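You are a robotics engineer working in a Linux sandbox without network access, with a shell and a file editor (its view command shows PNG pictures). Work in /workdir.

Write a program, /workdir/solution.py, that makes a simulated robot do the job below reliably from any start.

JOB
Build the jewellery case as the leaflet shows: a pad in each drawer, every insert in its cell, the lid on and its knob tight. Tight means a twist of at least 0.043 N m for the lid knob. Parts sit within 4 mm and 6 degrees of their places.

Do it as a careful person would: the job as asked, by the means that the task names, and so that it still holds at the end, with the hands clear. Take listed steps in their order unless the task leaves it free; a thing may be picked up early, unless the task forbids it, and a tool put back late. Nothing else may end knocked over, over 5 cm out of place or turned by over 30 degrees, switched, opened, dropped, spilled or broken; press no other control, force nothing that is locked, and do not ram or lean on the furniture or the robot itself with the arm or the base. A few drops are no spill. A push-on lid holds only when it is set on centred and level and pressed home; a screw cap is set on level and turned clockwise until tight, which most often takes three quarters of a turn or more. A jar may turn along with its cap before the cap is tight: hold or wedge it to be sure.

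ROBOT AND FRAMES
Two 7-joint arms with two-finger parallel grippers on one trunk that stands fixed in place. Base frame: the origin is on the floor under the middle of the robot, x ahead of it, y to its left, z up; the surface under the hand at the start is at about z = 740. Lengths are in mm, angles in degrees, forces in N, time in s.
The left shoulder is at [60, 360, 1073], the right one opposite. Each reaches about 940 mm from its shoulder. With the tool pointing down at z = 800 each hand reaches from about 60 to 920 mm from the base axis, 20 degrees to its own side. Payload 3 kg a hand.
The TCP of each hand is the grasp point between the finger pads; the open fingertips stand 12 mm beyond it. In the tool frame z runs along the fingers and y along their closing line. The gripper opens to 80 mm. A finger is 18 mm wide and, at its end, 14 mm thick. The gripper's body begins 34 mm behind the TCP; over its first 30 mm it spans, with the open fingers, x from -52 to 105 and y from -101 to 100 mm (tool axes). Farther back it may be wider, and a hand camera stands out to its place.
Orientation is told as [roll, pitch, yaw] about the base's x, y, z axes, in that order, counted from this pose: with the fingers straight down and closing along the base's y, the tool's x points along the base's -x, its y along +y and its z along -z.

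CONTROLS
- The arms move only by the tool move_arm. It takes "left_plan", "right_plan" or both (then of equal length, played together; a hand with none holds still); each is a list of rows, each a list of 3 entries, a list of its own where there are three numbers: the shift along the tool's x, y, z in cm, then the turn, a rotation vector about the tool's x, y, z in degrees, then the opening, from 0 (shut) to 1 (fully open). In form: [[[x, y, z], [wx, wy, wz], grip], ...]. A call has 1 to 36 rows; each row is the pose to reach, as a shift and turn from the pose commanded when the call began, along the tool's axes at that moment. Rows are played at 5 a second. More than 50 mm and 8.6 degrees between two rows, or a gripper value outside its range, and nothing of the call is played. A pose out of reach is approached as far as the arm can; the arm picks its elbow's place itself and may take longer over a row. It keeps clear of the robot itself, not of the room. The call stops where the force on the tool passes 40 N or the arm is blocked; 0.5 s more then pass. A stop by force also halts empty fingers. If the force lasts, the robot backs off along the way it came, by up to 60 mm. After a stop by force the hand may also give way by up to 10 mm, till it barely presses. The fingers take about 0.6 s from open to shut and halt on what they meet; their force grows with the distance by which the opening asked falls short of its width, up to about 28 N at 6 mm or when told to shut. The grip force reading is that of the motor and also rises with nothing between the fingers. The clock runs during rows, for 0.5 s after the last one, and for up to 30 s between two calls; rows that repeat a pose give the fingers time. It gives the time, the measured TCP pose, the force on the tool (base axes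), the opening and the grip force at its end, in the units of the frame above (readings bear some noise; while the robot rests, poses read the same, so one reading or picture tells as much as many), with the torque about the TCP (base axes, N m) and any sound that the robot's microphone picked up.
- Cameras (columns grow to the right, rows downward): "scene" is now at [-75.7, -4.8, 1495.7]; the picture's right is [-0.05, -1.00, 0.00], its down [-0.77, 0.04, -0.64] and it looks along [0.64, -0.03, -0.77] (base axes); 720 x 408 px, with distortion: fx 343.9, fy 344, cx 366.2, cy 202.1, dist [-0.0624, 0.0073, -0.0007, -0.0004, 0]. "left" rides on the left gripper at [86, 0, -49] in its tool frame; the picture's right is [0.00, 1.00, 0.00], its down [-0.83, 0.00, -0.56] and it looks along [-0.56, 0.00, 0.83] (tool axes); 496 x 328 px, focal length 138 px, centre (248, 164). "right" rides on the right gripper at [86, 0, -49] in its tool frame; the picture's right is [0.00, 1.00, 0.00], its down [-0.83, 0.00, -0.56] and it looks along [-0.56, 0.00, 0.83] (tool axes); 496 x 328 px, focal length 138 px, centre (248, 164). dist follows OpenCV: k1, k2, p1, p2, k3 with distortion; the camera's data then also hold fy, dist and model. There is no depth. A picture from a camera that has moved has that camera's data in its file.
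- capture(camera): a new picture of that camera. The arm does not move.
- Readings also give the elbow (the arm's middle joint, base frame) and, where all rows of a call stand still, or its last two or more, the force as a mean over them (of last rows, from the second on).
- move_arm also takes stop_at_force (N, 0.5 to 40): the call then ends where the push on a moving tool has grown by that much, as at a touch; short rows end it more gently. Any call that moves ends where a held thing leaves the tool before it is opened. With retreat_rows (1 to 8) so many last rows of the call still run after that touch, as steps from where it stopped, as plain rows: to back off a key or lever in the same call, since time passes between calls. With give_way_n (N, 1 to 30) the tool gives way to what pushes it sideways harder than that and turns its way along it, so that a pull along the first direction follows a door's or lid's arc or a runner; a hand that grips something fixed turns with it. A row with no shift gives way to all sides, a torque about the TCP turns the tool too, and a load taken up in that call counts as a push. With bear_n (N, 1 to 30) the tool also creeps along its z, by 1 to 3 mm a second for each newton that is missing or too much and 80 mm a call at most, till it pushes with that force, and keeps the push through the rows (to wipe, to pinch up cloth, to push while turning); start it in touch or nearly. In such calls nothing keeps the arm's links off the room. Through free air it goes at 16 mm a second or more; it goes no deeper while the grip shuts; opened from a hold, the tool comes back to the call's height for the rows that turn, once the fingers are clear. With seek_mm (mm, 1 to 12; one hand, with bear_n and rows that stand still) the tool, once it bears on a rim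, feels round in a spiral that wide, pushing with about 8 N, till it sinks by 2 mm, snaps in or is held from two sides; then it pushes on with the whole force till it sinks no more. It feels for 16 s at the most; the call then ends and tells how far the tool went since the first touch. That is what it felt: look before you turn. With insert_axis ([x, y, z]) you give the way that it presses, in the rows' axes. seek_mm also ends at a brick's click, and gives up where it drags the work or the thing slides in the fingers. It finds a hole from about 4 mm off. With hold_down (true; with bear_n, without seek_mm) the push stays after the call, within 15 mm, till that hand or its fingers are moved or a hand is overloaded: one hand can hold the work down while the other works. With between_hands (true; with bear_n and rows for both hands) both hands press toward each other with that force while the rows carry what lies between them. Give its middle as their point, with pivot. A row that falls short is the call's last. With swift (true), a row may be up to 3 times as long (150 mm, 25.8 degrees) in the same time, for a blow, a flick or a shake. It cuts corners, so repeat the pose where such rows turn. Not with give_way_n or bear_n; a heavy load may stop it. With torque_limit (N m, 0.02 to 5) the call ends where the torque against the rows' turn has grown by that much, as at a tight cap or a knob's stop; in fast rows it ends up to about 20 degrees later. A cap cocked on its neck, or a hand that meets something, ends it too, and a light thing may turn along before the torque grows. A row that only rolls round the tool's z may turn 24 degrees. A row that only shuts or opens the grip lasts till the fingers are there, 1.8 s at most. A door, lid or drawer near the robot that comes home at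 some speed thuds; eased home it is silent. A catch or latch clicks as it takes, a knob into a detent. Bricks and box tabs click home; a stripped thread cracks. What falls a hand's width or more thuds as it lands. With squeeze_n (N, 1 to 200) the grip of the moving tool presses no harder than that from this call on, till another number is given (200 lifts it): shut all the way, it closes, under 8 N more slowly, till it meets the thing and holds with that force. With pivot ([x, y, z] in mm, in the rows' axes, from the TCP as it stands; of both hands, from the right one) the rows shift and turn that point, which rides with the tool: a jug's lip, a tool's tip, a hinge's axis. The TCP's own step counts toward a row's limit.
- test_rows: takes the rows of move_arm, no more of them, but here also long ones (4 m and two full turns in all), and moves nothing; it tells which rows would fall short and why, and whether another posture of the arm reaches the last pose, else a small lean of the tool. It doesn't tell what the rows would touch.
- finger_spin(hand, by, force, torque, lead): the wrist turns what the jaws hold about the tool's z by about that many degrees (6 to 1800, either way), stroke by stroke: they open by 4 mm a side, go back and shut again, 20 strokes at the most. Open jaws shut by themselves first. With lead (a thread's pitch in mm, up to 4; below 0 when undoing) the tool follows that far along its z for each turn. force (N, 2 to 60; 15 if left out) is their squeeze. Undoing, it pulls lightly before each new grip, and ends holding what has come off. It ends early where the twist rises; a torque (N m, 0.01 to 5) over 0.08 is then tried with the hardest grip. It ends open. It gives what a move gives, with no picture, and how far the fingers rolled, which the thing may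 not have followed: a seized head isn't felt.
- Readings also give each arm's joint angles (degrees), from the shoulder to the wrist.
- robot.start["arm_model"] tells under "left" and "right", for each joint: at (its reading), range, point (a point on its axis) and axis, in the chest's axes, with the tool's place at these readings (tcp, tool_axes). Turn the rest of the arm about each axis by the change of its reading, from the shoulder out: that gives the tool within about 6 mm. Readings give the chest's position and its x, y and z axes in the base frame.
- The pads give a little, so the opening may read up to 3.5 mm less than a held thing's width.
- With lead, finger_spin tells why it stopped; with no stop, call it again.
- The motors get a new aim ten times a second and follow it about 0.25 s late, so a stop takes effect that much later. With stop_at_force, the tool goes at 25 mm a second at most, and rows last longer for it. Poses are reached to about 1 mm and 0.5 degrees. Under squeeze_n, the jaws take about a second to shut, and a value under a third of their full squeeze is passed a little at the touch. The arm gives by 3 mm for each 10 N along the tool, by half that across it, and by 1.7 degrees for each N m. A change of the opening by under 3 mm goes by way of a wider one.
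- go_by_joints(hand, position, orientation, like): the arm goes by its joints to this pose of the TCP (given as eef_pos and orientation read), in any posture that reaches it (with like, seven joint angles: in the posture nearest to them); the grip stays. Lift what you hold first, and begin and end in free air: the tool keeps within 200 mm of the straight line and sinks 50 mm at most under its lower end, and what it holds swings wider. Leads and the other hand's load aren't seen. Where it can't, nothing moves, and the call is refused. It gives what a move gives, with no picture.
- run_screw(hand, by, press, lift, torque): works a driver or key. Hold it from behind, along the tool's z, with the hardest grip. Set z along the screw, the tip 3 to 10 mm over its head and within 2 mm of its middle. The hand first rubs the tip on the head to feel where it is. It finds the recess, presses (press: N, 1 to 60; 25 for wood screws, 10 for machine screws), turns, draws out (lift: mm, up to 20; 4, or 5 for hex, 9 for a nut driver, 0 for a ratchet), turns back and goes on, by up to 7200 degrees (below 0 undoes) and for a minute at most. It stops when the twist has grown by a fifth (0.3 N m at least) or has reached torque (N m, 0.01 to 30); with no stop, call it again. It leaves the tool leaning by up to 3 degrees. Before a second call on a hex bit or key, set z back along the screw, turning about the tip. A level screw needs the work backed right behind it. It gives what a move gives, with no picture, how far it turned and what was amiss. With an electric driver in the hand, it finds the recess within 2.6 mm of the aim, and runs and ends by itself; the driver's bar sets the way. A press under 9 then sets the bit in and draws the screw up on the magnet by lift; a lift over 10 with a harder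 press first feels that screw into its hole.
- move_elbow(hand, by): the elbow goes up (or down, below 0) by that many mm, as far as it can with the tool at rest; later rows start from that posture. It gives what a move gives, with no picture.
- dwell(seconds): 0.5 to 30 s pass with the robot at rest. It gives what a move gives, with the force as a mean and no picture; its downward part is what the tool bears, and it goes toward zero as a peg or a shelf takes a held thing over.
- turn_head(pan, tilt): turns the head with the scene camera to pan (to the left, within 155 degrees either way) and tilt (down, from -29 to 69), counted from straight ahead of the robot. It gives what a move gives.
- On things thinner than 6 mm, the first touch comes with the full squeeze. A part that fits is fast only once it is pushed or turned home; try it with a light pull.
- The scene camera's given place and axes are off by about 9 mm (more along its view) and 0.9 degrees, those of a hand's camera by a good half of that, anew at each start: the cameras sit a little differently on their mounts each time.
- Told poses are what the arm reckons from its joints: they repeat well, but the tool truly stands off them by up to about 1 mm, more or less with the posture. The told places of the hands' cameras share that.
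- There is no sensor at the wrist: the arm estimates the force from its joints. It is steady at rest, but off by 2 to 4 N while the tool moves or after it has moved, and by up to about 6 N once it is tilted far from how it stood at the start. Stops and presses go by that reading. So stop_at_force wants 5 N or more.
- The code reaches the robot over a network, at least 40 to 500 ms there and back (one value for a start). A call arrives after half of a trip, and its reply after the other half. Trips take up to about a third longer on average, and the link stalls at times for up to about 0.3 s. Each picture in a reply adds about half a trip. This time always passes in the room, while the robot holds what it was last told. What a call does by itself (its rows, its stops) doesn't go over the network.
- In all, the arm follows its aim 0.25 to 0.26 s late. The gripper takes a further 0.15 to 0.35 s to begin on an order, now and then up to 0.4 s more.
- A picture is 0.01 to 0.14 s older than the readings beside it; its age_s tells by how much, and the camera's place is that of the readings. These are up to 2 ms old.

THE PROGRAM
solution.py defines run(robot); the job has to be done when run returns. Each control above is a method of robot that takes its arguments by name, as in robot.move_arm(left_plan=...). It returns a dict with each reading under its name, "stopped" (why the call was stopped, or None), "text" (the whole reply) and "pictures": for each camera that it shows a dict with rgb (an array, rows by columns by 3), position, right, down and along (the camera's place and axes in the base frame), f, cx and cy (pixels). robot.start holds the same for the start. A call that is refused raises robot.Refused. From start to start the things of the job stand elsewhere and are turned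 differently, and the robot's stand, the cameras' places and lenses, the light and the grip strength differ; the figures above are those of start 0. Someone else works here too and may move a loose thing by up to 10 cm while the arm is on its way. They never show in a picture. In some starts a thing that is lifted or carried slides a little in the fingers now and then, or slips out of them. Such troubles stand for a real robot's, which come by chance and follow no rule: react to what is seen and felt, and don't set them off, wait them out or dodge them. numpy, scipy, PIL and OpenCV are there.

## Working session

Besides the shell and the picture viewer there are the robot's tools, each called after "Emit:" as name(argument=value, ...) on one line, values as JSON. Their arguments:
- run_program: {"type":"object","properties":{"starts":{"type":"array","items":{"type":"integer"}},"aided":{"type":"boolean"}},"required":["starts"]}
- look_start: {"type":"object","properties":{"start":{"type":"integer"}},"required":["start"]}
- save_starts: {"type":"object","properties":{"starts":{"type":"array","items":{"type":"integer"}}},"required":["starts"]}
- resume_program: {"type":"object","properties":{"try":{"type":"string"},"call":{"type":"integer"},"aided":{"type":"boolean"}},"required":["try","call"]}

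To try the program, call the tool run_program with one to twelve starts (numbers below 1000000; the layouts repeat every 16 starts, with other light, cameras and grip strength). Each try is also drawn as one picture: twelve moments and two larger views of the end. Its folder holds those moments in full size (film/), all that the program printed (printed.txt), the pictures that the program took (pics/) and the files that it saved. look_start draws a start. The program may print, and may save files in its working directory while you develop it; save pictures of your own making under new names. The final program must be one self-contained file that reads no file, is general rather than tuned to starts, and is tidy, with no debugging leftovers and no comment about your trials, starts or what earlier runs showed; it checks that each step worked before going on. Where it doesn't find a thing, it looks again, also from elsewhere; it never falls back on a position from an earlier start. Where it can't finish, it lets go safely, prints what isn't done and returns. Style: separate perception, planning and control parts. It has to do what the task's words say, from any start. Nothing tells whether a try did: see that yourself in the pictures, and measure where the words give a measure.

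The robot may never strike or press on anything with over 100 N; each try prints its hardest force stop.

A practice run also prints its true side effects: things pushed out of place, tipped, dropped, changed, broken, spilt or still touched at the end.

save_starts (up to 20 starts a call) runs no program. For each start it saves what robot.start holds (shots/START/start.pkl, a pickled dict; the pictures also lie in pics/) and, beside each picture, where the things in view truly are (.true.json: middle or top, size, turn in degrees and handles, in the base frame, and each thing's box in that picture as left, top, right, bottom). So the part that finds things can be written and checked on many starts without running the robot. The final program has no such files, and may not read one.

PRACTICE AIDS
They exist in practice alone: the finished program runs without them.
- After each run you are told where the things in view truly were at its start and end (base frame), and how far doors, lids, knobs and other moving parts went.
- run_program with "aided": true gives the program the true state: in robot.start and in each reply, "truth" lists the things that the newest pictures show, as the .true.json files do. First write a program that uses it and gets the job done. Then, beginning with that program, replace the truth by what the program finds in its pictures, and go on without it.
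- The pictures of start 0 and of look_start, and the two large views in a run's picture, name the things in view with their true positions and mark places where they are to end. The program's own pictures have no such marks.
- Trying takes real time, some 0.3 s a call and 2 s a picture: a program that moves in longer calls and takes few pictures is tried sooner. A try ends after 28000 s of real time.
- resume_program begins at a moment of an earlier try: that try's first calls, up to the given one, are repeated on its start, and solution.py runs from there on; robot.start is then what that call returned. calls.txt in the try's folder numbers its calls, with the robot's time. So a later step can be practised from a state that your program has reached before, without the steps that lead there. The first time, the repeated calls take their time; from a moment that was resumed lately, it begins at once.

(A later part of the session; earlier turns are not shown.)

```bash
cd /workdir && cat src/10_geometry.py src/20_models.py src/38_bench.py src/40_reach.py
```

```text
"""Builds the jewellery case of the leaflet with two arms and their hand cameras.

The file has five parts: geometry, the models of the parts, perception (finding and measuring
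things in pictures), planning (grasps, free places, reach) and control (moves and the job's steps).
Lengths are in mm. A pose is a 4 x 4 matrix; a part's origin is the middle of its underside.
"""
import collections
import contextlib
import itertools

import cv2
import numpy as np
from scipy import ndimage
from scipy.spatial import ConvexHull
from scipy.spatial.distance import cdist
from scipy.spatial.transform import Rotation

# ======================================================================================== geometry

TOOL_DOWN = np.diag([-1.0, 1.0, -1.0, 1.0])
UP = np.array([0.0, 0.0, 1.0])


def make_pose(position=(0, 0, 0), rotation=np.eye(3)):
    pose = np.eye(4)
    pose[:3, :3], pose[:3, 3] = rotation, position
    return pose


def shift(x=0.0, y=0.0, z=0.0):
    return make_pose((x, y, z))


def turn(x=0.0, y=0.0, z=0.0):
    """The pose of a rotation vector in degrees."""
    return make_pose(rotation=Rotation.from_rotvec(np.radians([x, y, z])).as_matrix())


def standing(x, y, z, yaw):
    return shift(x, y, z) @ turn(z=yaw)


def inverse(pose):
    return make_pose(-pose[:3, :3].T @ pose[:3, 3], pose[:3, :3].T)


def apply(pose, points):
    return np.asarray(points, float) @ pose[:3, :3].T + pose[:3, 3]


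def to_vector(pose):
    """Shift (mm) and rotation vector (degrees) of a pose, as six numbers."""
    return np.r_[pose[:3, 3], np.degrees(Rotation.from_matrix(pose[:3, :3]).as_rotvec())]


def from_vector(vector):
    return shift(*vector[:3]) @ turn(*vector[3:])


def yaw_of(pose):
    return float(np.degrees(np.arctan2(pose[1, 0], pose[0, 0])))


def tilt_of(pose):
    return float(np.degrees(np.arccos(np.clip(pose[2, 2], -1, 1))))


def wrap(angle, period=360.0):
    return (angle + period / 2) % period - period / 2


def gap(a, b):
    """Distance (mm) and angle (degrees) between two poses."""
    step = to_vector(inverse(a) @ b)
    return float(np.linalg.norm(step[:3])), float(np.linalg.norm(step[3:]))


def close(a, b, distance, angle):
    return bool(np.all(np.less(gap(a, b), (distance, angle))))


def between(a, b, share):
    return a @ from_vector(to_vector(inverse(a) @ b) * share)


def raised(pose, height):
    return shift(z=height) @ pose


def at_height(pose, z):
    return raised(pose, z - pose[2, 3])


class Solid:
    """A convex body of one colour."""

    def __init__(self, vertices, colour):
        self.vertices, self.colour = np.asarray(vertices, float), colour
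        self.planes = np.unique(ConvexHull(self.vertices).equations.round(6), axis=0)

    def depths(self, origin, rays):
        """How far along each ray the body begins; infinite where the ray misses it."""
        rate = rays @ self.planes[:, :3].T
        rate[np.abs(rate) < 1e-12] = 1e-12
        reach = -(self.planes[:, :3] @ origin + self.planes[:, 3]) / rate
        enter = np.where(rate < 0, reach, -np.inf).max(axis=1)
        leave = np.where(rate > 0, reach, np.inf).min(axis=1)
        return np.where((enter <= leave) & (enter > 0), enter, np.inf)


def span(extent):
    return (-extent / 2, extent / 2) if np.isscalar(extent) else extent


def box(x, y, z, colour):
    """A box; each extent is a pair of bounds or a width about zero."""
    return Solid(list(itertools.product(span(x), span(y), span(z))), colour)


def turned_body(profile, colour, sides=24):
    """A body of revolution about z from (radius, z) pairs."""
    angles = np.linspace(0, 2 * np.pi, sides, endpoint=False)
    return Solid([(r * np.cos(a), r * np.sin(a), z) for r, z in profile for a in angles], colour)


def frame(outer, inner, z, colour):
    """Four walls between an outer and an inner rectangle."""
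    (ox, oy), (ix, iy) = outer, inner
    return ([box(ox, sorted((s * iy / 2, s * oy / 2)), z, colour) for s in (-1, 1)]
            + [box(sorted((s * ix / 2, s * ox / 2)), iy, z, colour) for s in (-1, 1)])


def tool_pose(position, yaw, pitch=0.0):
    """The tool pointing down and turned by yaw; a positive pitch lifts the camera's side."""
    return make_pose(position) @ turn(z=yaw) @ turn(y=pitch) @ TOOL_DOWN


def way_up(tool):
    """The steepest direction in which open fingers come off what is between them."""
    direction = UP - tool[2, 1] * tool[:3, 1]
    return direction / np.linalg.norm(direction)


def tool_yaw(pose):
    axes = pose @ TOOL_DOWN
    return float(np.degrees(np.arctan2(axes[1, 0] - axes[0, 1], axes[0, 0] + axes[1, 1])))

# ========================================================================================== models

TABLE_Z = 740.0
TIP = 12.0              # the fingertips stand this far beyond the TCP
FULL_OPENING = 80.0


class Shape:
    """A kind of part: its solids, its main colour and the turns about z that leave it the same."""

    def __init__(self, name, solids, colour=None, symmetry=(0, 180)):
        self.name, self.solids, self.colour, self.symmetry = name, solids, colour, symmetry
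        self.vertices = np.concatenate([solid.vertices for solid in solids])
        self.size = np.ptp(self.vertices, axis=0)
        self.height, self.middle = self.size[2], np.array([0, 0, self.size[2] / 2])
        self.radius = np.linalg.norm(self.vertices[:, :2], axis=1).max()


class Thing:
    """A shape at a pose. A thing with a host (a drawer, the case, a hand) rides with it."""

    def __init__(self, shape, pose, host=None):
        self.shape, self.host, self.seat = shape, host, pose

    @property
    def pose(self):
        return self.seat if self.host is None else self.host.pose @ self.seat

    @pose.setter
    def pose(self, pose):
        self.seat = pose if self.host is None else inverse(self.host.pose) @ pose

    @property
    def position(self):
        return self.pose[:3, 3]

    @property
    def centre(self):
        return apply(self.pose, self.shape.middle)

    @property
    def carried(self):
        return self.host is not None and (self.host.shape.name == "hand" or self.host.carried)

    def ride(self, host):
        pose = self.pose
        self.host = host
        self.pose = pose

    def rides(self, other):
        return self.host is not None and (self.host is other or self.host.rides(other))


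CASE_SIZE = np.array([167.8, 109.8, 68.6])
TRAY_SIZE = CASE_SIZE[:2] - 12.0
TRAY_FLOOR, SLOT_X, SLOT_WIDTH = 38.6, 26.5, 4.0
BAY_FLOOR, BAY_PITCH = 3.0, 55.0
DRAWER_SIZE, DRAWER_FLOOR = np.array([50.4, 105.8, 28.8]), 2.0
LID_TOP, STUD_TOP, LID_SKIRT = 12.6, 21.5, 9.6
KNOB_HOME, THREAD_PITCH, THREAD_LENGTH = 13.0, 0.8, 3.1


def case_shape():
    length, width, height = CASE_SIZE
    x, y, lining = length / 2 - 3, width / 2 - 3, (TRAY_FLOOR, height - 0.9)
    solids = frame((length, width), (2 * x, 2 * y), (0, height), "red") + [box(2 * x, 2 * y, (0, TRAY_FLOOR), "cream")]
    near, far = SLOT_X - SLOT_WIDTH / 2, SLOT_X + SLOT_WIDTH / 2
    for side in (-1, 1):
        for piece in ((-x, -far), (-near, near), (far, x)):
            solids.append(box(piece, sorted((side * y, side * (y - 3))), lining, "cream"))
        for piece in ((3 - y, -SLOT_WIDTH / 2), (SLOT_WIDTH / 2, y - 3)):
            solids.append(box(sorted((side * x, side * (x - 3))), piece, lining, "cream"))
    return Shape("case", solids, "red", (0,))


def drawer_shape():
    width, length, height = DRAWER_SIZE
    inner = (width - 3.5, length - 3.5)
    solids = frame((width, length), inner, (0, height), "red") + [box(*inner, (0, DRAWER_FLOOR), "grey")]
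    solids += frame(inner, (inner[0] - 0.4, inner[1] - 0.4), (DRAWER_FLOOR, 16), "grey")
    for profile in ([(3, 0), (3, 6.8)], [(5.9, 6.8), (5.9, 10.7)]):
        handle = turned_body(profile, "wood", 16).vertices
        solids.append(Solid(apply(shift(0, -length / 2, 14.7) @ turn(x=90), handle), "wood"))
    return Shape("drawer", solids, "red", (0,))


def lid_shape():
    solids = frame((174, 117), (153.4, 96.4), (LID_TOP - 3, LID_TOP), "red")
    solids += frame((174, 117), (169, 112), (0, LID_TOP - 3), "red")
    solids += [turned_body([(7.6, 12.4), (7.6, 13.0)], "wood"),
               turned_body([(2.5, 13.0), (2.5, STUD_TOP - 2), (0.7, STUD_TOP)], "wood", 12)]
    return Shape("lid", solids, "red")


def knob_shape():
    solids = [turned_body([(6.9, 0), (6.9, 10.9)], "wood"),
              turned_body([(10.6, 10.9), (11.6, 11.9), (11.6, 21.9), (10.6, 22.9)], "wood")]
    return Shape("knob", solids, "wood", (0, 90, 180, 270))


def roll_shape():
    arc = [(7.25 * np.cos(a), 12.2 + 4.5 * np.sin(a)) for a in np.linspace(0, np.pi, 9)]
    section = [(-7.25, 0), (7.25, 0)] + arc
    return Shape("ring roll", [Solid([(x, y, z) for x in span(48.1) for y, z in section], "dark")], "dark")


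def pillow_shape():
    size, radius = np.array([48.6, 46.3, 25.8]), 7.3
    angles = np.linspace(0, np.pi / 2, 4)
    corner = np.array([(np.cos(e) * np.cos(a), np.cos(e) * np.sin(a), np.sin(e)) for e in angles for a in angles])
    vertices = np.concatenate([(size / 2 - radius + radius * corner) * signs
                               for signs in itertools.product((-1, 1), repeat=3)])
    return Shape("watch pillow", [Solid(np.unique(vertices.round(4), axis=0) + (0, 0, size[2] / 2), "pillow")], "pillow")


def hand_shape(opening):
    """The fingers and the gripper's body, a little larger than they are, in the tool frame."""
    outline = [(11, -2, 15), (11, 16, 15), (13, -2, -10), (13, 20, -10), (14, -2, -40), (14, 30, -40)]
    fingers = [Solid([(sign * x, side * (opening / 2 + y), z) for sign in (-1, 1) for x, y, z in outline], "hand")
               for side in (-1, 1)]
    return Shape("hand", fingers + [box((-52, 24), 210, (-100, -31), "hand")])


CASE, DRAWER, LID, KNOB = case_shape(), drawer_shape(), lid_shape(), knob_shape()
ROLL, PILLOW = roll_shape(), pillow_shape()
PAD = Shape("drawer pad", [box(45.0, 100.4, (0, 15.7), "dark")], "dark")
STUD_PAD = Shape("stud pad", [box(47.9, 45.7, (0, 15.8), "blue")], "blue")
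LONG_DIVIDER = Shape("long divider", [box(160.0, 2.4, (0, 28), "wood")], "wood")
SHORT_DIVIDER = Shape("short divider", [box(102.3, 2.4, (0, 28), "wood")], "wood")
DIVIDERS = (LONG_DIVIDER, SHORT_DIVIDER)
RACK = Shape("rack", [box(84.4, 94.7, (0, 15), "wood")], "wood", (0,))
RACK_SEATS = [(LONG_DIVIDER, shift(0, 32, 5)), (SHORT_DIVIDER, shift(0, 0, 5)), (SHORT_DIVIDER, shift(0, -32, 5))]
FULL_RACK = Shape("full rack", RACK.solids + [Solid(apply(seat, shape.vertices), "wood") for shape, seat in RACK_SEATS],
                  "wood", (0,))


STOCK = [CASE, FULL_RACK, LID, KNOB] + [DRAWER, PAD, ROLL] * 3 + [STUD_PAD, PILLOW] * 2
LANDMARKS = [CASE, FULL_RACK, LID] + [DRAWER, PAD] * 3 + [STUD_PAD] * 2
LEAST_SUPPORT = collections.defaultdict(lambda: 0.42, {PILLOW: 0.3, ROLL: 0.55})


class Bench:
    """What is known of the table and of the things on it."""

    def __init__(self, things=(), ground=None):
        self.things, self.ground, self.lost = list(things), ground, None
        self.lengthwise = collections.Counter()     # for each pillow, the evidence that its x is the longer side
        self.misses = collections.Counter()         # for a thing and a grasp, how often the fingers came back empty

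    def without(self, things):
        return Bench([thing for thing in self.things if not any(thing is out or thing.rides(out) for out in things)], self.ground)

    def take_stock(self, views):
        """Calibrates the cameras and finds all the parts. Returns the shapes that are missing."""
        landmarks = find(LANDMARKS, views, WHOLE_TABLE, least=0.04)
        if len(landmarks) < 3:
            return STOCK
        calibrate([thing for thing in landmarks if thing.shape not in (CASE, FULL_RACK)], views, (6, 4, 2.5))
        self.ground = Ground(views, find(LANDMARKS, views, WHOLE_TABLE))
        self.things = find(STOCK, views, WHOLE_TABLE, self.ground.room > 8)
        calibrate([thing for thing in self.things if thing.shape is not PILLOW], views, (2.5, 1.5))
        missing = list(STOCK)
        for thing in self.things:
            missing.remove(thing.shape)
        for rack in self.all(FULL_RACK):
            rack.shape = RACK
            self.things += [Thing(shape, seat, rack) for shape, seat in RACK_SEATS]
        return missing

    def all(self, shape):
        return [thing for thing in self.things if thing.shape is shape]

    def loose(self):
        return [thing for thing in self.things if thing.host is None and thing.shape is not RACK]

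    def near(self, thing, margin=60):
        return [other for other in self.things if other is not thing and np.linalg.norm(
            other.position[:2] - thing.position[:2]) < other.shape.radius + thing.shape.radius + margin]

    def measure(self, thing, view, freedom, reaches=(5, 3, 2, 1.5), about=np.eye(4)):
        """Corrects a thing's pose from a close view. False, and no change, if the view doesn't show it there."""
        before = thing.pose
        share = fit_pose(thing, [view], np.array(freedom, float), self.near(thing), reaches, about)
        note("measure", thing, share, to_vector(inverse(before @ about) @ thing.pose @ about), view)
        if share < LEAST_SUPPORT[thing.shape]:
            thing.pose = before
        return share >= LEAST_SUPPORT[thing.shape]

    def measure_standing(self, thing, view):
        """The same for a thing that stands on the table."""
        before = thing.pose
        share = fit_standing(thing, [view], self.near(thing), (6, 3, 2, 1.5))
        note("standing", thing, share, to_vector(inverse(before) @ thing.pose), view)
        if share < LEAST_SUPPORT[thing.shape]:
            thing.pose = before
            return False
        if thing.shape is DRAWER:
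            face_drawer(thing, [view])
        if thing.shape is PILLOW:
            thing.pose = thing.pose @ turn(z=90 * round((yaw_of(before) - yaw_of(thing.pose)) / 90))
            self.lengthwise[thing] += centre_pillow(thing, view)
            note("lengthwise", self.lengthwise[thing])
            if self.lengthwise[thing] < 0:
                thing.pose, self.lengthwise[thing] = thing.pose @ turn(z=90), -self.lengthwise[thing]
        return True

    def measure_held(self, thing, view):
        """The same for a wide thing in the fingers, which may have slid down or swung between them."""
        seat, corners = thing.seat, thing.shape.vertices
        freedom = (0.05, 0.02, 6, 0.02, 5, 10 if thing.shape is LID else 0.02)
        self.measure(thing, view, freedom, (7, 4, 2.5, 1.5), inverse(seat) @ shift(z=TIP / 2))
        if np.abs(apply(thing.seat, corners) - apply(seat, corners)).max() < 1.5 and thing.shape is not LID:
            thing.seat = seat

    def patch_round(self, thing, spot, radius):
        """The part of the table that a thing can cover if its middle is within the radius of a spot."""
        radius += thing.shape.radius
        grid = Grid(np.maximum(spot[:2] - radius, WHOLE_TABLE.low), np.minimum(spot[:2] + radius, WHOLE_TABLE.high))
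        return Patch(grid, self.without([thing]).things, self.ground)

    def stand_at(self, thing, pose, views):
        """Notes that a thing stands on the table, facing about as before unless the views tell otherwise."""
        thing.host, thing.pose = None, standing(*apply(pose, thing.shape.middle)[:2], TABLE_Z, yaw_of(facing(pose, thing.pose)))
        self.lengthwise[thing] = 0
        if thing.shape is DRAWER:
            face_drawer(thing, views)

    def search(self, thing, views):
        """Looks for a thing that isn't where it was. True if it is found standing on the table."""
        found = self.patch_round(thing, thing.position, 160).find(thing.shape, views, 0.15)
        note("search", thing, [t.position for t in found])
        if found:
            self.stand_at(thing, found[0].pose, views)
        return bool(found)

    def search_fallen(self, thing, views, spot, radius):
        """Looks round a spot for a thing that may lie any way up. True if it is found."""
        guesses = [thing.pose] + [rack.pose @ seat for rack in self.all(RACK) for shape, seat in RACK_SEATS if shape is thing.shape
                                  and not any(other.host is rack and close(other.seat, seat, 8, 360) for other in self.things)]
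        patch = self.patch_round(thing, spot, radius)
        if thing.shape is PILLOW:
            pose = PillowSearch(views, patch).result(0.19 if radius > 100 else 0.29)
        else:
            pose = Search(thing.shape, views, patch).result(guesses)
        if pose is not None and stands_on_table(Thing(thing.shape, pose)):
            self.stand_at(thing, pose, views)
        elif pose is not None:
            thing.pose = facing(pose, thing.pose) if thing.shape is CASE else pose
        return pose is not None

    def keep_track(self, view, apart_from):
        """Follows the loose things in a view that have been moved since they were last seen."""
        for thing in self.loose():
            if thing is not apart_from and np.linalg.norm(thing.position[:2] - view.tool[:2, 3]) < 200:
                edges = Edges(view, thing, self.near(thing, 120)).search(3)
                if len(edges.points) > 12 and support([edges], 2.0) < 0.2:
                    self.search(thing, [view])

# ======================================================================================== planning

UPPER_ARM, FOREARM, LONGEST_STRETCH = 327.0, 393.0, 695.0


class Reach:
    """Which tool poses an arm can take, and the ways between them."""

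    def __init__(self, start, name):
        model = start["arm_model"][name]
        self.shoulder = np.add(start["chest position"], model["point"][1])
        self.side = 1.0 if name == "left" else -1.0
        self.shoulder_sense = np.sign(model["axis"][0][2])
        self.wrist_sense = -np.sign(np.dot(model["axis"][6], model["tool_axes"][2]))
        low, high = model["range"][6]
        self.wrist_middle, self.wrist_span = self.wrist_sense * (low + high) / 2, (high - low) / 2
        self.missed = []      # goals that the arm didn't get to

    def bearing(self, pose):
        x, y = pose[:2, 3] - self.shoulder[:2]
        return np.degrees(np.arctan2(y, x))

    def wrist_turn(self, pose):
        """The last joint's angle, counted from the middle of its range."""
        return wrap(tool_yaw(pose) - self.bearing(pose) - self.wrist_middle)

    def posture(self, pose):
        """Rough joint angles for a pose with the elbow up."""
        wrist = self.wrist_sense * (self.wrist_turn(pose) + self.wrist_middle)
        return [float(self.shoulder_sense * self.bearing(pose)), 25.0, 0.0, 100.0, 0.0, 75.0, float(wrist)]

    def easy_pose(self, start, spot):
        """The tool pointing down at a spot, mirrored to the arm's side, with the last joint as near as is easy to how it starts."""
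        spot = make_pose(np.multiply(spot, (1, self.side, 1)))
        return tool_pose(spot[:3, 3], np.clip(self.wrist_turn(start), -110, 110) + self.wrist_middle + self.bearing(spot))

    def wrist(self, pose):
        """Where the wrist is, counted from the shoulder."""
        axis = pose[:3, 2]
        to_flange = pose[:3, 3] - 210 * axis - self.shoulder
        outward = to_flange - (to_flange @ axis) * axis
        return to_flange - 88 * outward / np.linalg.norm(outward)

    def cost(self, pose):
        """Grows as the pose nears the arm's limits, or those at which the wrist flips over; infinite beyond the limits."""
        outward, sideways, upward = (turn(z=-self.bearing(pose)) @ pose)[:3, 2]
        wrist_room = self.wrist_span - abs(self.wrist_turn(pose)) - 1.3 * abs(np.degrees(np.arcsin(sideways)))
        wrist = self.wrist(pose)
        stretch, from_other_shoulder = np.linalg.norm([wrist, wrist + (0, 2 * self.shoulder[1], 0)], axis=1)
        if not 225 < stretch < LONGEST_STRETCH or wrist_room < 14 or from_other_shoulder < 290:
            return np.inf
        at_wrist = np.arccos((FOREARM ** 2 + stretch ** 2 - UPPER_ARM ** 2) / (2 * FOREARM * stretch))
        forearm_slope = np.arcsin(wrist[2] / stretch) - at_wrist - np.radians(12)
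        bend = outward * np.sin(forearm_slope) - upward * np.cos(forearm_slope)
        cost = max(0.0, stretch - 620) / 60 + max(0.0, 35 - wrist_room) / 20 + 4 * max(0.0, abs(sideways) - 2 * bend - 0.1)
        return cost + 3 * sum(close(pose, goal, 70, 25) for goal in self.missed)

    def leg(self, start, goal, step=45.0):
        """Rows on a straight line that speed up and slow down gently, turning the way the wrist allows."""
        yaws = [self.wrist_turn(pose) + self.bearing(pose) + self.wrist_middle for pose in (start, goal)]
        ends = np.array([np.r_[to_vector(turn(z=-yaw) @ pose @ TOOL_DOWN)[3:5], yaw, pose[:3, 3]]
                         for yaw, pose in zip(yaws, (start, goal))])
        change = ends[1] - ends[0]
        count = int(np.ceil(max(np.linalg.norm(change[3:]) / step, np.linalg.norm(change[:3]) / 7.5, 1)))
        speeds = np.convolve(np.ones(count), np.ones(min(count, 3)))
        states = ends[0] + np.cumsum(speeds)[:, None] / speeds.sum() * change
        return [standing(*state[3:], state[2]) @ turn(*state[:2]) @ TOOL_DOWN for state in states]
```

```bash
cd /workdir && cat src/30_vision.py
```

```text
# ====================================================================================== perception


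def soft(value, low, high):
    return np.clip((value - low) / (high - low), 0, 1)


def sample(image, points):
    """Bilinear samples of an image at an (n, m, 2) array of pixel positions."""
    points = points.astype(np.float32)
    return cv2.remap(image, points[..., 0], points[..., 1], cv2.INTER_LINEAR,
                     borderMode=cv2.BORDER_REPLICATE)


def told_pose(picture):
    axes = np.array([picture["right"], picture["down"], picture["along"]], float).T
    return make_pose(picture["position"], Rotation.from_matrix(axes).as_matrix())


class Camera:
    """A hand's camera: how it is said to sit on the tool, and how it is found to."""

    def __init__(self, picture, tool):
        self.told_mount = inverse(tool) @ told_pose(picture)
        self.mount = self.told_mount


class View:
    """A picture with its camera, balanced so that the table is neutral and of brightness one."""

    def __init__(self, picture, camera, tool, opening, bench):
        rgb = np.asarray(picture["rgb"], np.float32)[..., :3]
        self.camera, self.f = camera, float(picture["f"])
        self.centre = np.array([picture["cx"], picture["cy"]], float) - 0.5
        self.tool = make_pose(tool[:3, 3], (told_pose(picture) @ inverse(camera.told_mount))[:3, :3])
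        self.hand, self.beside_hand = [Thing(hand_shape(opening), self.tool)], None
        self.carried = {thing: Thing(thing.shape, thing.pose) for thing in bench.things if thing.carried}
        self.height, self.width = rgb.shape[:2]
        self.image = (rgb / self._table_colour(rgb, bench)).astype(np.float32)
        smooth = cv2.GaussianBlur(self.image, (0, 0), 0.6)
        self.gradients = [cv2.Scharr(smooth, cv2.CV_32F, *d, scale=1 / 32) for d in ((1, 0), (0, 1))]
        red, green, blue = np.moveaxis(smooth, 2, 0)
        self.brightness = smooth.mean(axis=2)
        redness = (red - green) / (red + green + 0.08)
        warmth = (green - blue) / (green + blue + 0.08)
        red_line = cv2.morphologyEx(redness - warmth.clip(0), cv2.MORPH_TOPHAT, np.ones((5, 5), np.uint8))
        self.colours = {
            "red": np.maximum(soft(redness, 0.10, 0.24) * soft(-warmth, -0.08, -0.02),
                              soft(red_line, 0.025, 0.065) * soft(redness - warmth.clip(0), 0.01, 0.04) * soft(self.brightness, 0.35, 0.5)),
            "wood": soft((red - blue) / (red + blue + 0.08), 0.10, 0.20) * soft(warmth, 0.02, 0.07),
            "blue": soft((blue - red) / (blue + red + 0.08), 0.18, 0.32),
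            "dark": soft(-smooth.max(axis=2), -0.45, -0.28) * soft(-np.abs(redness), -0.25, -0.13)
            * soft((red - blue) / (blue + red + 0.08), -0.3, -0.15),
        }
        self.brass = self.colours["wood"] * soft(self.brightness, 0.13, 0.25)

    @property
    def pose(self):
        return self.tool @ self.camera.mount

    def _table_colour(self, rgb, bench):
        """The usual colour of the pixels that look at the bare table."""
        rows, columns = np.mgrid[0:self.height:3, 0:self.width:3].reshape(2, -1)
        points = self.on_plane(np.c_[columns, rows], TABLE_Z)
        if bench.ground is None:
            on_table = (points[:, 0] > 420) & (points[:, 0] < 800) & (np.abs(points[:, 1]) < 380)
        else:
            on_table = bench.ground.room_at(points) > 15
        for covers in (bench.things, ()):
            bare = on_table & (self.unhidden(covers)[rows, columns] > 0.9)
            if bare.sum() > 300:
                break
        pixels = rgb[rows, columns][bare if bare.sum() > 300 else slice(None)] + 1.0
        brightness = pixels.sum(axis=1)
        return np.median(pixels[brightness > 0.7 * np.median(brightness)], axis=0)

    def project(self, points):
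        local = apply(inverse(self.pose), points)
        return local[..., :2] / np.maximum(local[..., 2:], 1.0) * self.f + self.centre

    def depth(self, points):
        return apply(inverse(self.pose), points)[..., 2]

    def rays(self, pixels):
        flat = (np.asarray(pixels, float) - self.centre) / self.f
        return np.concatenate([flat, np.ones_like(flat[..., :1])], axis=-1) @ self.pose[:3, :3].T

    def on_plane(self, pixels, z):
        rays = self.rays(pixels)
        return self.pose[:3, 3] + rays * (z - self.pose[2, 3]) / np.minimum(rays[..., 2:], -1e-3)

    def holds(self, pixels, margin=0.0):
        return ((pixels >= margin) & (pixels <= np.array([self.width, self.height]) - 1 - margin)).all(axis=-1)

    def layer(self, colour):
        """How much each pixel has that colour. A pillow has the table's hue and only stands out as lighter."""
        if colour != "pillow":
            return self.colours[colour]
        plain = 1 - np.max(list(self.colours.values()), axis=0)
        around = cv2.GaussianBlur(self.brightness * plain, (0, 0), 16) / (cv2.GaussianBlur(plain, (0, 0), 16) + 1e-3)
        neutral = soft(-np.abs(self.image[..., 2] - self.image[..., 0]) / (self.brightness + 0.05), -0.2, -0.1)
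        lighter = soft(self.brightness / (around + 0.01), 0.85, 1.3)
        return (plain * neutral * (lighter - 0.33) + 0.33).astype(np.float32)

    def unhidden(self, things=()):
        """One where neither the hand, nor what it holds, nor any of the things covers the picture."""
        if self.beside_hand is None:
            rows, columns = np.mgrid[0:self.height:4, 0:self.width:4] + 1.5
            free = np.isinf(self.first_hits(np.c_[columns.ravel(), rows.ravel()], self.hand)[0])
            self.beside_hand = cv2.resize(free.reshape(rows.shape).astype(np.float32), (self.width, self.height))
        mask = self.beside_hand.copy()
        for thing in [thing for thing in things if not thing.carried] + list(self.carried.values()):
            corners = apply(thing.pose, thing.shape.vertices)
            if self.depth(corners).min() > 5:
                outline = cv2.convexHull(np.rint(self.project(corners)).astype(np.int32))
                cv2.polylines(cv2.fillConvexPoly(mask, outline, 0), [outline], True, 0, 3)
        return mask

    def first_hits(self, pixels, things):
        """Depth and colour of the nearest modelled solid at each pixel."""
        rays = self.rays(pixels)
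        nearest, colour = np.full(len(pixels), np.inf), np.full(len(pixels), "table", dtype="U6")
        for thing in things:
            to_thing = inverse(thing.pose)
            origin, local_rays = apply(to_thing, self.pose[:3, 3]), rays @ to_thing[:3, :3].T
            for solid in thing.shape.solids:
                corners = apply(thing.pose, solid.vertices)
                depth, outline = self.depth(corners), self.project(corners)
                if depth.max() < 5:
                    continue
                near = np.arange(len(pixels))
                if depth.min() > 5:
                    near = near[((pixels >= outline.min(axis=0)) & (pixels <= outline.max(axis=0))).all(axis=1)]
                if len(near):
                    found = solid.depths(origin, local_rays[near])
                    closer = found < nearest[near]
                    nearest[near[closer]], colour[near[closer]] = found[closer], solid.colour
        return nearest, colour


class Edges:
    """Points on the visible outlines of a thing's model, and where the picture shows them."""

    def __init__(self, view, thing, others=(), spacing=3.0):
        self.view, self.thing = view, thing
        found = [self._outline(index, solid, spacing) for index, solid in enumerate(thing.shape.solids)]
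        found = [part for part in found if part is not None] or [np.zeros((0, 9))]
        table = np.concatenate(found)
        pixels = view.project(apply(thing.pose, table[:, :3]))
        inside = view.holds(pixels, 4)
        table, pixels = table[inside], pixels[inside]
        scene = [thing] + view.hand + [other for other in others if other is not thing and not other.carried]
        scene += [then for other, then in view.carried.items() if other is not thing]
        steps = np.array([-0.05, 0.05, -1.8, 1.8])[:, None, None]
        depths, colours = view.first_hits((pixels + steps * table[:, 3:5]).reshape(-1, 2), scene)
        depths, colours = depths.reshape(4, -1), colours.reshape(4, -1)
        own_depth = view.depth(apply(thing.pose, table[:, :3]))
        own_colour = np.array([solid.colour for solid in thing.shape.solids])[table[:, 5].astype(int)]
        keep = ((depths[0] > own_depth - 1.0) & (colours[0] == own_colour) & (colours[1] != own_colour)
                & (depths[1] > own_depth - 1.0) & (colours != "hand").all(axis=0)
                & (colours[2] == colours[0]) & (colours[3] == colours[1])
                & ~((colours[1] == "dark") & (thing.shape is DRAWER)))
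        self.points, self.normals, self.source = table[keep, :3], table[keep, 3:5], table[keep, 5:]
        self.inner, self.outer = colours[0][keep], colours[1][keep]
        self.seen, self.weights = pixels[keep], np.zeros(keep.sum())

    def _outline(self, index, solid, spacing):
        """Rows of: point in the thing's frame, outward normal in the picture, solid, two vertices, share."""
        view = self.view
        corners = apply(self.thing.pose, solid.vertices)
        depth = view.depth(corners)
        if depth.min() < 5 or solid.colour == "hand":
            return None
        flat = view.project(corners)
        first = cv2.convexHull(flat.astype(np.float32), returnPoints=False).ravel()
        second = np.roll(first, -1)
        along = flat[second] - flat[first]
        length = np.linalg.norm(along, axis=1) + 1e-9
        ends = np.cumsum(length)
        marks = np.arange(spacing / 2, min(ends[-1], 4000), spacing)
        side = np.searchsorted(ends, marks)
        along = along / length[:, None]
        to_end = ends[side] - marks
        sharp = (along * np.roll(along, -1, axis=0)).sum(axis=1) < 0.8
        clear = ~((sharp[side] & (to_end < 1.2)) | (np.roll(sharp, 1)[side] & (length[side] - to_end < 1.2)))
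        side, share = side[clear], 1 - to_end[clear] / length[side[clear]]
        a, b = first[side], second[side]
        share = share * depth[a] / (share * depth[a] + (1 - share) * depth[b])
        points = solid.vertices[a] + share[:, None] * (solid.vertices[b] - solid.vertices[a])
        return np.c_[points, along[side, 1], -along[side, 0], np.full(len(a), index), a, b, share]

    def search(self, reach):
        """Looks across each outline point for the nearest edge that has the right colours."""
        view, normals = self.view, self.normals
        if not len(normals):
            return self
        pixels = view.project(apply(self.thing.pose, self.points))
        offsets = np.arange(-np.ceil(reach) - 2, np.ceil(reach) + 2.1, 0.5)
        line = pixels[:, None] + offsets[None, :, None] * normals[:, None]
        sideways = np.c_[-normals[:, 1], normals[:, 0]][:, None]
        slope = sum(sample(view.gradients[k], line + t * sideways) * normals[:, k, None, None]
                    for k in (0, 1) for t in (-0.8, 0.8)) / 2
        strength = np.linalg.norm(slope, axis=2)
        red_side = ((self.outer == "red") * 1.0 - (self.inner == "red")) * (self.inner != "wood") * (self.outer != "wood")
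        reddening = (slope[..., 0] - slope[..., 1:].mean(axis=2)) * red_side[:, None]
        strength = np.where(red_side[:, None] != 0, 3 * reddening.clip(0), strength)
        agreement = np.zeros_like(strength)
        for name, colour in view.colours.items():
            profile = sample(colour, line)
            drop = np.roll(profile, 3, axis=1) - np.roll(profile, -4, axis=1)
            rise = np.roll(profile, -3, axis=1) - np.roll(profile, 4, axis=1)
            agreement = np.maximum(agreement, np.where((self.inner == name)[:, None], drop, 0))
            agreement = np.maximum(agreement, np.where((self.outer == name)[:, None], rise, 0))
        plain = ~np.isin(self.inner, list(view.colours)) & ~np.isin(self.outer, list(view.colours))
        agreement[plain] = np.where(self.inner[plain, None] == "pillow", 0.6 + 0.4 * (slope[plain].sum(axis=2) < 0), 0.3)
        peak = (strength >= np.roll(strength, 1, axis=1)) & (strength > np.roll(strength, -1, axis=1))
        usable = peak & (np.abs(offsets) <= reach) & view.holds(line, 1.5)
        quality = usable * soft(agreement, 0.15, 0.6) * soft(strength, 0.015, 0.12)
        best = (quality * np.exp(-0.5 * (offsets / reach) ** 2)).argmax(axis=1).clip(2, len(offsets) - 3)
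        rows = np.arange(len(best))
        near = np.stack([strength[rows, best + k] for k in range(-2, 3)], axis=1)
        curve = near @ np.array([2, -1, -2, -1, 2]) / 7
        fine = np.clip(-(near @ np.arange(-2, 3) / 10) / np.minimum(curve, -1e-6), -1, 1) * 0.5
        self.seen = pixels + (offsets[best] + fine)[:, None] * normals
        self.weights = quality[rows, best]
        return self

    def residuals(self):
        """Distances in pixels from the model's outline to the edges found."""
        return ((self.seen - self.view.project(apply(self.thing.pose, self.points))) * self.normals).sum(axis=1)

    def jacobians(self, about=np.eye(4)):
        """How the outline moves with a frame on the thing and with the camera, each in its own axes."""
        to_camera = inverse(self.view.pose) @ self.thing.pose
        local = apply(to_camera, self.points)
        rate = np.c_[self.normals, -(self.normals * local[:, :2]).sum(axis=1) / local[:, 2]]
        rate *= self.view.f / local[:, 2:]
        own = rate @ (to_camera @ about)[:3, :3]
        return (np.c_[own, np.radians(np.cross(apply(inverse(about), self.points), own))],
                -np.c_[rate, np.radians(np.cross(local, rate))])

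    def robust_weights(self, scale):
        return self.weights / (1 + (self.residuals() / scale) ** 2) ** 2


def support(sets, tolerance=1.3):
    """The share of an outline that has edges close by: along the thing or across it, whichever is less."""
    close = np.concatenate([(np.abs(edges.residuals()) < tolerance) & (edges.weights > 0.1) for edges in sets])
    across = np.concatenate([np.abs(edges.jacobians()[0][:, :2]).argmax(axis=1) for edges in sets])
    if len(close) < 8:
        return 0.0
    return min((close[across == k].sum() + 6 * close.mean()) / ((across == k).sum() + 6) for k in (0, 1))


def fit_pose(thing, views, freedom, others=(), reaches=(6, 4, 2.5, 1.5), about=np.eye(4)):
    """Moves a thing's pose till its outline lies on the edges in the views, and returns the support.

    freedom gives the spread allowed in each of the six coordinates of a frame on the thing."""
    start, prior = thing.pose @ about, 1 / np.maximum(freedom, 1e-3) ** 2
    for reach in reaches:
        sets = [Edges(view, thing, others).search(reach) for view in views]
        for scale in (reach, reach / 2, reach / 3):
            normal, pull = np.diag(prior), -prior * to_vector(inverse(start) @ thing.pose @ about)
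            for edges in sets:
                rate, weights = edges.jacobians(about)[0], edges.robust_weights(scale)
                normal = normal + (rate.T * weights) @ rate
                pull = pull + (rate.T * weights) @ edges.residuals()
            thing.pose = thing.pose @ about @ from_vector(np.linalg.solve(normal, pull)) @ inverse(about)
    return support(sets)
```

```bash
cd /workdir && cat src/35_find.py
```

```text
class Grid:
    """Square cells over a patch of the table; rows run along x, columns along y."""

    def __init__(self, low, high, cell=2.5):
        self.low, self.high, self.cell = np.asarray(low, float), np.asarray(high, float), cell
        self.x, self.y = np.meshgrid(np.arange(low[0], high[0], cell), np.arange(low[1], high[1], cell), indexing="ij")

    def cells(self, points):
        index = np.rint((np.asarray(points)[..., :2] - self.low) / self.cell).astype(int)
        return index[..., 0].clip(0, self.x.shape[0] - 1), index[..., 1].clip(0, self.x.shape[1] - 1)

    def paint(self, image, points, value=1):
        """Fills the convex hull of the points."""
        hull = cv2.convexHull(np.rint((points[:, 1::-1] - self.low[::-1]) / self.cell * 16).astype(np.int32))
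        return cv2.fillConvexPoly(image, hull, value, shift=4)

    def overhead(self, views, height, layer, hidden_by=()):
        """The mean of a layer of the views on the level at that height, and how well each cell is seen."""
        points = np.dstack([self.x, self.y, np.full_like(self.x, TABLE_Z + height)])
        total, weight = 0.0, 1e-6
        for view in views:
            pixels, rays = view.project(points), points - view.pose[:3, 3]
            steepness = (rays[..., 2] ** 2 / (rays ** 2).sum(axis=2)) ** 2
            seen = steepness * view.holds(pixels, 2) * sample(view.unhidden(hidden_by), pixels)
            total, weight = total + seen * sample(layer(view), pixels), weight + seen
        return (total / weight).astype(np.float32), weight


WHOLE_TABLE = Grid((250, -850), (1050, 750))


def stencil(shape, yaw, cell):
    """A kernel that gives the mean over a shape's coloured top less the mean over a band beside it."""
    half = (np.ceil(shape.radius / cell) + 7) * cell
    grid = Grid((-half, -half), (half + cell / 2, half + cell / 2), cell)
    top = np.zeros(grid.x.shape, np.uint8)
    for solid in shape.solids:
        if solid.colour == shape.colour:
            grid.paint(top, apply(turn(z=yaw), solid.vertices))
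    distance = ndimage.distance_transform_edt(top == 0) * cell
    band = (distance > 3) & (distance <= 12)
    if shape is CASE:
        inside = ndimage.binary_fill_holes(top)
        top, band = (distance <= 6) & ((top > 0) | ~inside), band & inside
    return (top / top.sum() - band / band.sum()).astype(np.float32)


def candidates(shape, views, grid, allowed, count, hidden_by):
    """The poses on the table at which the views' colours look most like the shape, with their scores."""
    height = max(solid.vertices[:, 2].max() for solid in shape.solids if solid.colour == shape.colour)
    picture, weight = grid.overhead(views, height - 5 * (shape is not CASE), lambda view: view.layer(shape.colour), hidden_by)
    period = 360 if shape is FULL_RACK else 360 // max(len(shape.symmetry), 2)
    yaws = np.arange(0, period, min(12, 500 / shape.radius))
    scores = np.array([cv2.filter2D(picture, -1, stencil(shape, yaw, grid.cell)) for yaw in yaws])
    best = scores.max(axis=0) * (weight > 0.03) * allowed
    peaks = np.argwhere((best == ndimage.maximum_filter(best, 9)) & (best > 0.08))
    peaks = sorted(map(tuple, peaks), key=lambda cell: -best[cell])[:count]
    return [(best[cell], standing(grid.x[cell], grid.y[cell], TABLE_Z, yaws[scores[:, cell[0], cell[1]].argmax()]))
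            for cell in peaks]


def best_views(thing, views, count):
    """The views that show a thing whole and from nearest."""
    middle = thing.centre
    around = middle + 0.7 * thing.shape.radius * np.array([(0, 0, 0), (1, 0, 0), (-1, 0, 0), (0, 1, 0), (0, -1, 0)])

    def worth(view):
        pixels = view.project(around)
        shown = (view.holds(pixels, 2) * sample(view.unhidden(), pixels[None])[0]).mean()
        return (shown - 0.5) / np.linalg.norm(view.pose[:3, 3] - middle)

    return sorted([view for view in views if worth(view) > 0], key=worth, reverse=True)[:count]


def footprint(thing):
    """The smallest rectangle round a thing, seen from above."""
    return cv2.minAreaRect(apply(thing.pose, thing.shape.vertices)[:, :2].astype(np.float32))


def overlap(a, b):
    """The share of the smaller thing's footprint that the other one covers."""
    first, second = footprint(a), footprint(b)
    _, common = cv2.rotatedRectangleIntersection(first, second)
    if common is None:
        return 0.0
    return cv2.contourArea(cv2.convexHull(common)) / min(np.prod(first[1]), np.prod(second[1]))


def glimpses(thing, views, spots, layer):
    """For each view that shows the spots on a thing's +y or -y side: the layer there and how squarely it looks."""
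    found = []
    for view in views:
        pixels = view.project(apply(thing.pose, spots))
        if view.holds(pixels, 2).all() and sample(view.unhidden(), pixels[None]).min() > 0.9:
            middle = np.mean(spots, axis=0)
            eye = apply(inverse(thing.pose), view.pose[:3, 3]) - middle
            found.append((layer(view, pixels[None]), np.sign(middle[1]) * eye[1] / np.linalg.norm(eye)))
    return np.array(found).reshape(-1, 2).T


def face_drawer(drawer, views):
    """Turns a drawer's model round if the views show the brass knob at its other end."""
    brass = []
    for side in (-1, 1):
        head = [(x, side * (DRAWER_SIZE[1] / 2 + 8), 16) for x in (-2, 0, 2)]
        values, facing = glimpses(drawer, views, head, lambda view, at: sample(view.brass, at).mean())
        brass.append(np.average(np.r_[values, 0.15], weights=np.r_[soft(facing, -0.3, 0.1), 0.1]))
    if brass[1] > brass[0] + 0.03:
        drawer.pose = drawer.pose @ turn(z=180)


def face_case(case, views):
    """Turns the case's model so that its front is where the views show the shade of the bays. True if that is plain."""
    def shade(view, at):
        bays, wall = np.median(sample(view.image[..., 0], at).reshape(2, -1), axis=1)
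        return np.log((wall + 0.02) / (bays + 0.02))

    shades = []
    for side in (-1, 1):
        spots = [(bay * BAY_PITCH + x, side * CASE_SIZE[1] / 2, z) for z in (26, 47) for bay in (-1, 0, 1) for x in (-14, 0, 14)]
        values, facing = glimpses(case, views, spots, shade)
        shades.append(np.average(np.r_[values, 0.33], weights=np.r_[soft(facing, 0.2, 0.5), 0.05]))
    if shades[1] > shades[0]:
        case.pose = case.pose @ turn(z=180)
    return abs(shades[0] - shades[1]) > 0.18


def drawer_overhang(view, drawn):
    """How far a drawer stands out of its bay, by the end of its brass knob; infinite if the view shows none there.

    drawn(out) gives the drawer's pose for an overhang."""
    outs, end = np.arange(-12, 100, 0.5), [(x, -DRAWER_SIZE[1] / 2 - 10.7, 12) for x in range(-6, 7, 2)]
    brass = sample(view.brass, np.array([view.project(apply(drawn(out), end)) for out in outs]))
    brass = ndimage.uniform_filter(brass, (5, 3), mode="nearest").max(axis=1)
    peak = brass.argmax()
    return outs[peak + np.argmax(brass[peak:] < brass[peak] / 2)] if brass[peak] > 0.5 else np.inf


def centre_pillow(pillow, view):
    """Centres a pillow's model between its shaded shoulders. Returns how much longer it looks along x than y."""
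    across, along = np.arange(19, 27.6, 0.25), np.arange(-13, 13.1)
    strip, shoulders = np.dstack(np.broadcast_arrays(across[:, None], along[None], 21.0)), []
    for quarter in (0, 90, 180, 270):
        light = np.log(sample(view.image.mean(axis=2), view.project(apply(pillow.pose @ turn(z=quarter), strip))) + 0.05)
        slope = ndimage.gaussian_filter1d(light, 2.5, axis=0, order=1, mode="nearest")
        shoulders.append(across[np.median(slope, axis=1).argmin()])
    right, back, left, front = shoulders
    pillow.pose = pillow.pose @ shift((right - left) / 2, (back - front) / 2)
    return right + left - back - front


ON_TABLE = np.array([30, 30, 0, 0, 0, 30.0])


def fit_standing(thing, views, others, reaches=(4, 2.5, 1.5)):
    """Fits a thing on the table; one that is nearly square is tried in quarter turns too. Returns the support.

    A wide thing that is seen from close by may seem a little nearer or farther than it is."""
    start, trials = thing.pose, []
    freedom = np.array([30, 30, 0.3 * (thing.shape in (CASE, LID) and len(views) == 1), 0, 0, 30 * (thing.shape is not KNOB)])
    for quarter in {FULL_RACK: (0, 90, 180, 270), PILLOW: (0, 90), STUD_PAD: (0, 90)}.get(thing.shape, (0,)):
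        thing.pose = start @ turn(z=quarter)
        share = fit_pose(thing, views, freedom, others, reaches)
        closeness = sum(Edges(view, thing, others).search(2).robust_weights(1.5).sum() for view in views)
        trials.append((closeness, share, thing.pose))
    _, share, pose = max(trials, key=lambda trial: trial[0])
    thing.pose = raised(pose, start[2, 3] - pose[2, 3])
    return share


def find(wanted, views, grid, allowed=True, known=(), least=0.1):
    """Finds things of the wanted shapes (one for each entry) that stand on the table beside the known ones."""
    found, known = [], list(known)
    for shape in sorted(set(wanted), key=lambda shape: -shape.size.prod()):
        tall = [thing for thing in known + found if thing.shape is CASE]
        in_the_way = [thing for thing in known + found if thing.host is None]
        rated = []
        for score, pose in candidates(shape, views, grid, allowed, 2 * wanted.count(shape) + 5, tall + known):
            thing = Thing(shape, pose)
            chosen = best_views(thing, views, 4)
            if chosen and all(overlap(thing, other) < 0.3 for other in in_the_way):
                rated.append((score * fit_standing(thing, chosen, tall), thing))
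        for quality, thing in sorted(rated, key=lambda pair: -pair[0]):
            missing = wanted.count(shape) - sum(other.shape is shape for other in found)
            if missing and quality > least and all(overlap(thing, other) < 0.2 for other in in_the_way + found):
                if shape is DRAWER:
                    face_drawer(thing, views)
                found.append(thing)
    return found


def calibrate(things, views, reaches):
    """Adjusts the cameras' mounts and the things' places together till all the views agree."""
    cameras = list(dict.fromkeys(view.camera for view in views))
    first_camera = 3 * len(things)
    spread = np.r_[np.tile([30.0, 30, 30], len(things)), np.tile([6, 6, 10, 0.6, 0.6, 0.6], len(cameras))]
    tall = [thing for thing in things if thing.shape.height > 25]
    for reach in reaches:
        sets = [(index, Edges(view, thing, tall).search(reach))
                for index, thing in enumerate(things) for view in best_views(thing, views, 7)]
        for scale in (reach, reach / 2, reach / 3):
            offsets = [to_vector(inverse(camera.told_mount) @ camera.mount) for camera in cameras]
            normal, pull = np.diag(1 / spread ** 2), -np.concatenate([np.zeros(first_camera)] + offsets) / spread ** 2
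            for index, edges in sets:
                with_thing, with_camera = edges.jacobians()
                rate, weights = np.c_[with_thing[:, [0, 1, 5]], with_camera], edges.robust_weights(scale)
                columns = np.r_[3 * index + np.arange(3), first_camera + 6 * cameras.index(edges.view.camera) + np.arange(6)]
                normal[np.ix_(columns, columns)] += (rate.T * weights) @ rate
                pull[columns] += (rate.T * weights) @ edges.residuals()
            step = np.linalg.solve(normal, pull)
            for thing, (x, y, yaw) in zip(things, step[:first_camera].reshape(-1, 3)):
                thing.pose = thing.pose @ standing(x, y, 0, yaw)
            for camera, change in zip(cameras, step[first_camera:].reshape(-1, 6)):
                camera.mount = camera.mount @ from_vector(change)


def largest_patch(mask):
    labels, count = ndimage.label(mask)
    return labels == 1 + np.argmax(np.bincount(labels.ravel())[1:]) if count else mask


class Ground:
    """The table without the parts: where it is bare, and how high the carton and the leaflet stand on it."""

    CARTON_HEIGHT, LEAFLET_SLOPE = 76.0, 1.8

    def __init__(self, views, things):
        grid = WHOLE_TABLE

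        def tinted(view):
            red, _, blue = np.moveaxis(cv2.GaussianBlur(view.image, (0, 0), 1.2) + 0.02, 2, 0)
            return np.maximum(soft(np.abs(np.log(blue / red)), 0.03, 0.09), soft(-view.brightness, -0.45, -0.3))

        tint, weight = grid.overhead(views, 0, tinted, things)
        wood, _ = grid.overhead(views, 0, lambda view: view.colours["wood"], things)
        foreign = ndimage.grey_closing((tint > 0.5) & (weight > 0.01), 5)
        covered = np.zeros(grid.x.shape, np.uint8)
        for thing in things:
            grid.paint(covered, apply(thing.pose, thing.shape.vertices))
        seen = (weight > 0.01) | ndimage.binary_dilation(covered, iterations=16)
        carton = largest_patch(ndimage.binary_opening(wood > 0.5, iterations=8))
        carton = ndimage.binary_dilation(carton, iterations=2)
        places = np.array([thing.position for thing in things])
        behind = (grid.x > np.median(places[:, 0])) & (grid.y > places[:, 1].min()) & (grid.y < places[:, 1].max())
        card = largest_patch(ndimage.binary_opening(foreign & behind & ~carton, iterations=3))
        if card.any():
            card = grid.paint(np.zeros_like(covered), np.c_[grid.x[card], grid.y[card]]) > 0
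            card = ndimage.maximum_filter(card, (7, 21))
        ramp = np.minimum(np.cumsum(card, axis=0) * grid.cell * self.LEAFLET_SLOPE, 310) * card
        self.heights = (TABLE_Z + np.maximum(ramp, carton * self.CARTON_HEIGHT)).astype(np.float32)
        off_table = ndimage.grey_opening(foreign, 13) | card | carton
        self.bare = ndimage.binary_fill_holes(largest_patch(seen & ~off_table)) & ~card & ~carton
        self.room = ndimage.distance_transform_edt(np.pad(self.bare, 1))[1:-1, 1:-1] * grid.cell

    def room_at(self, points):
        """How far points are from the end of the bare table."""
        return self.room[WHOLE_TABLE.cells(points)]
```

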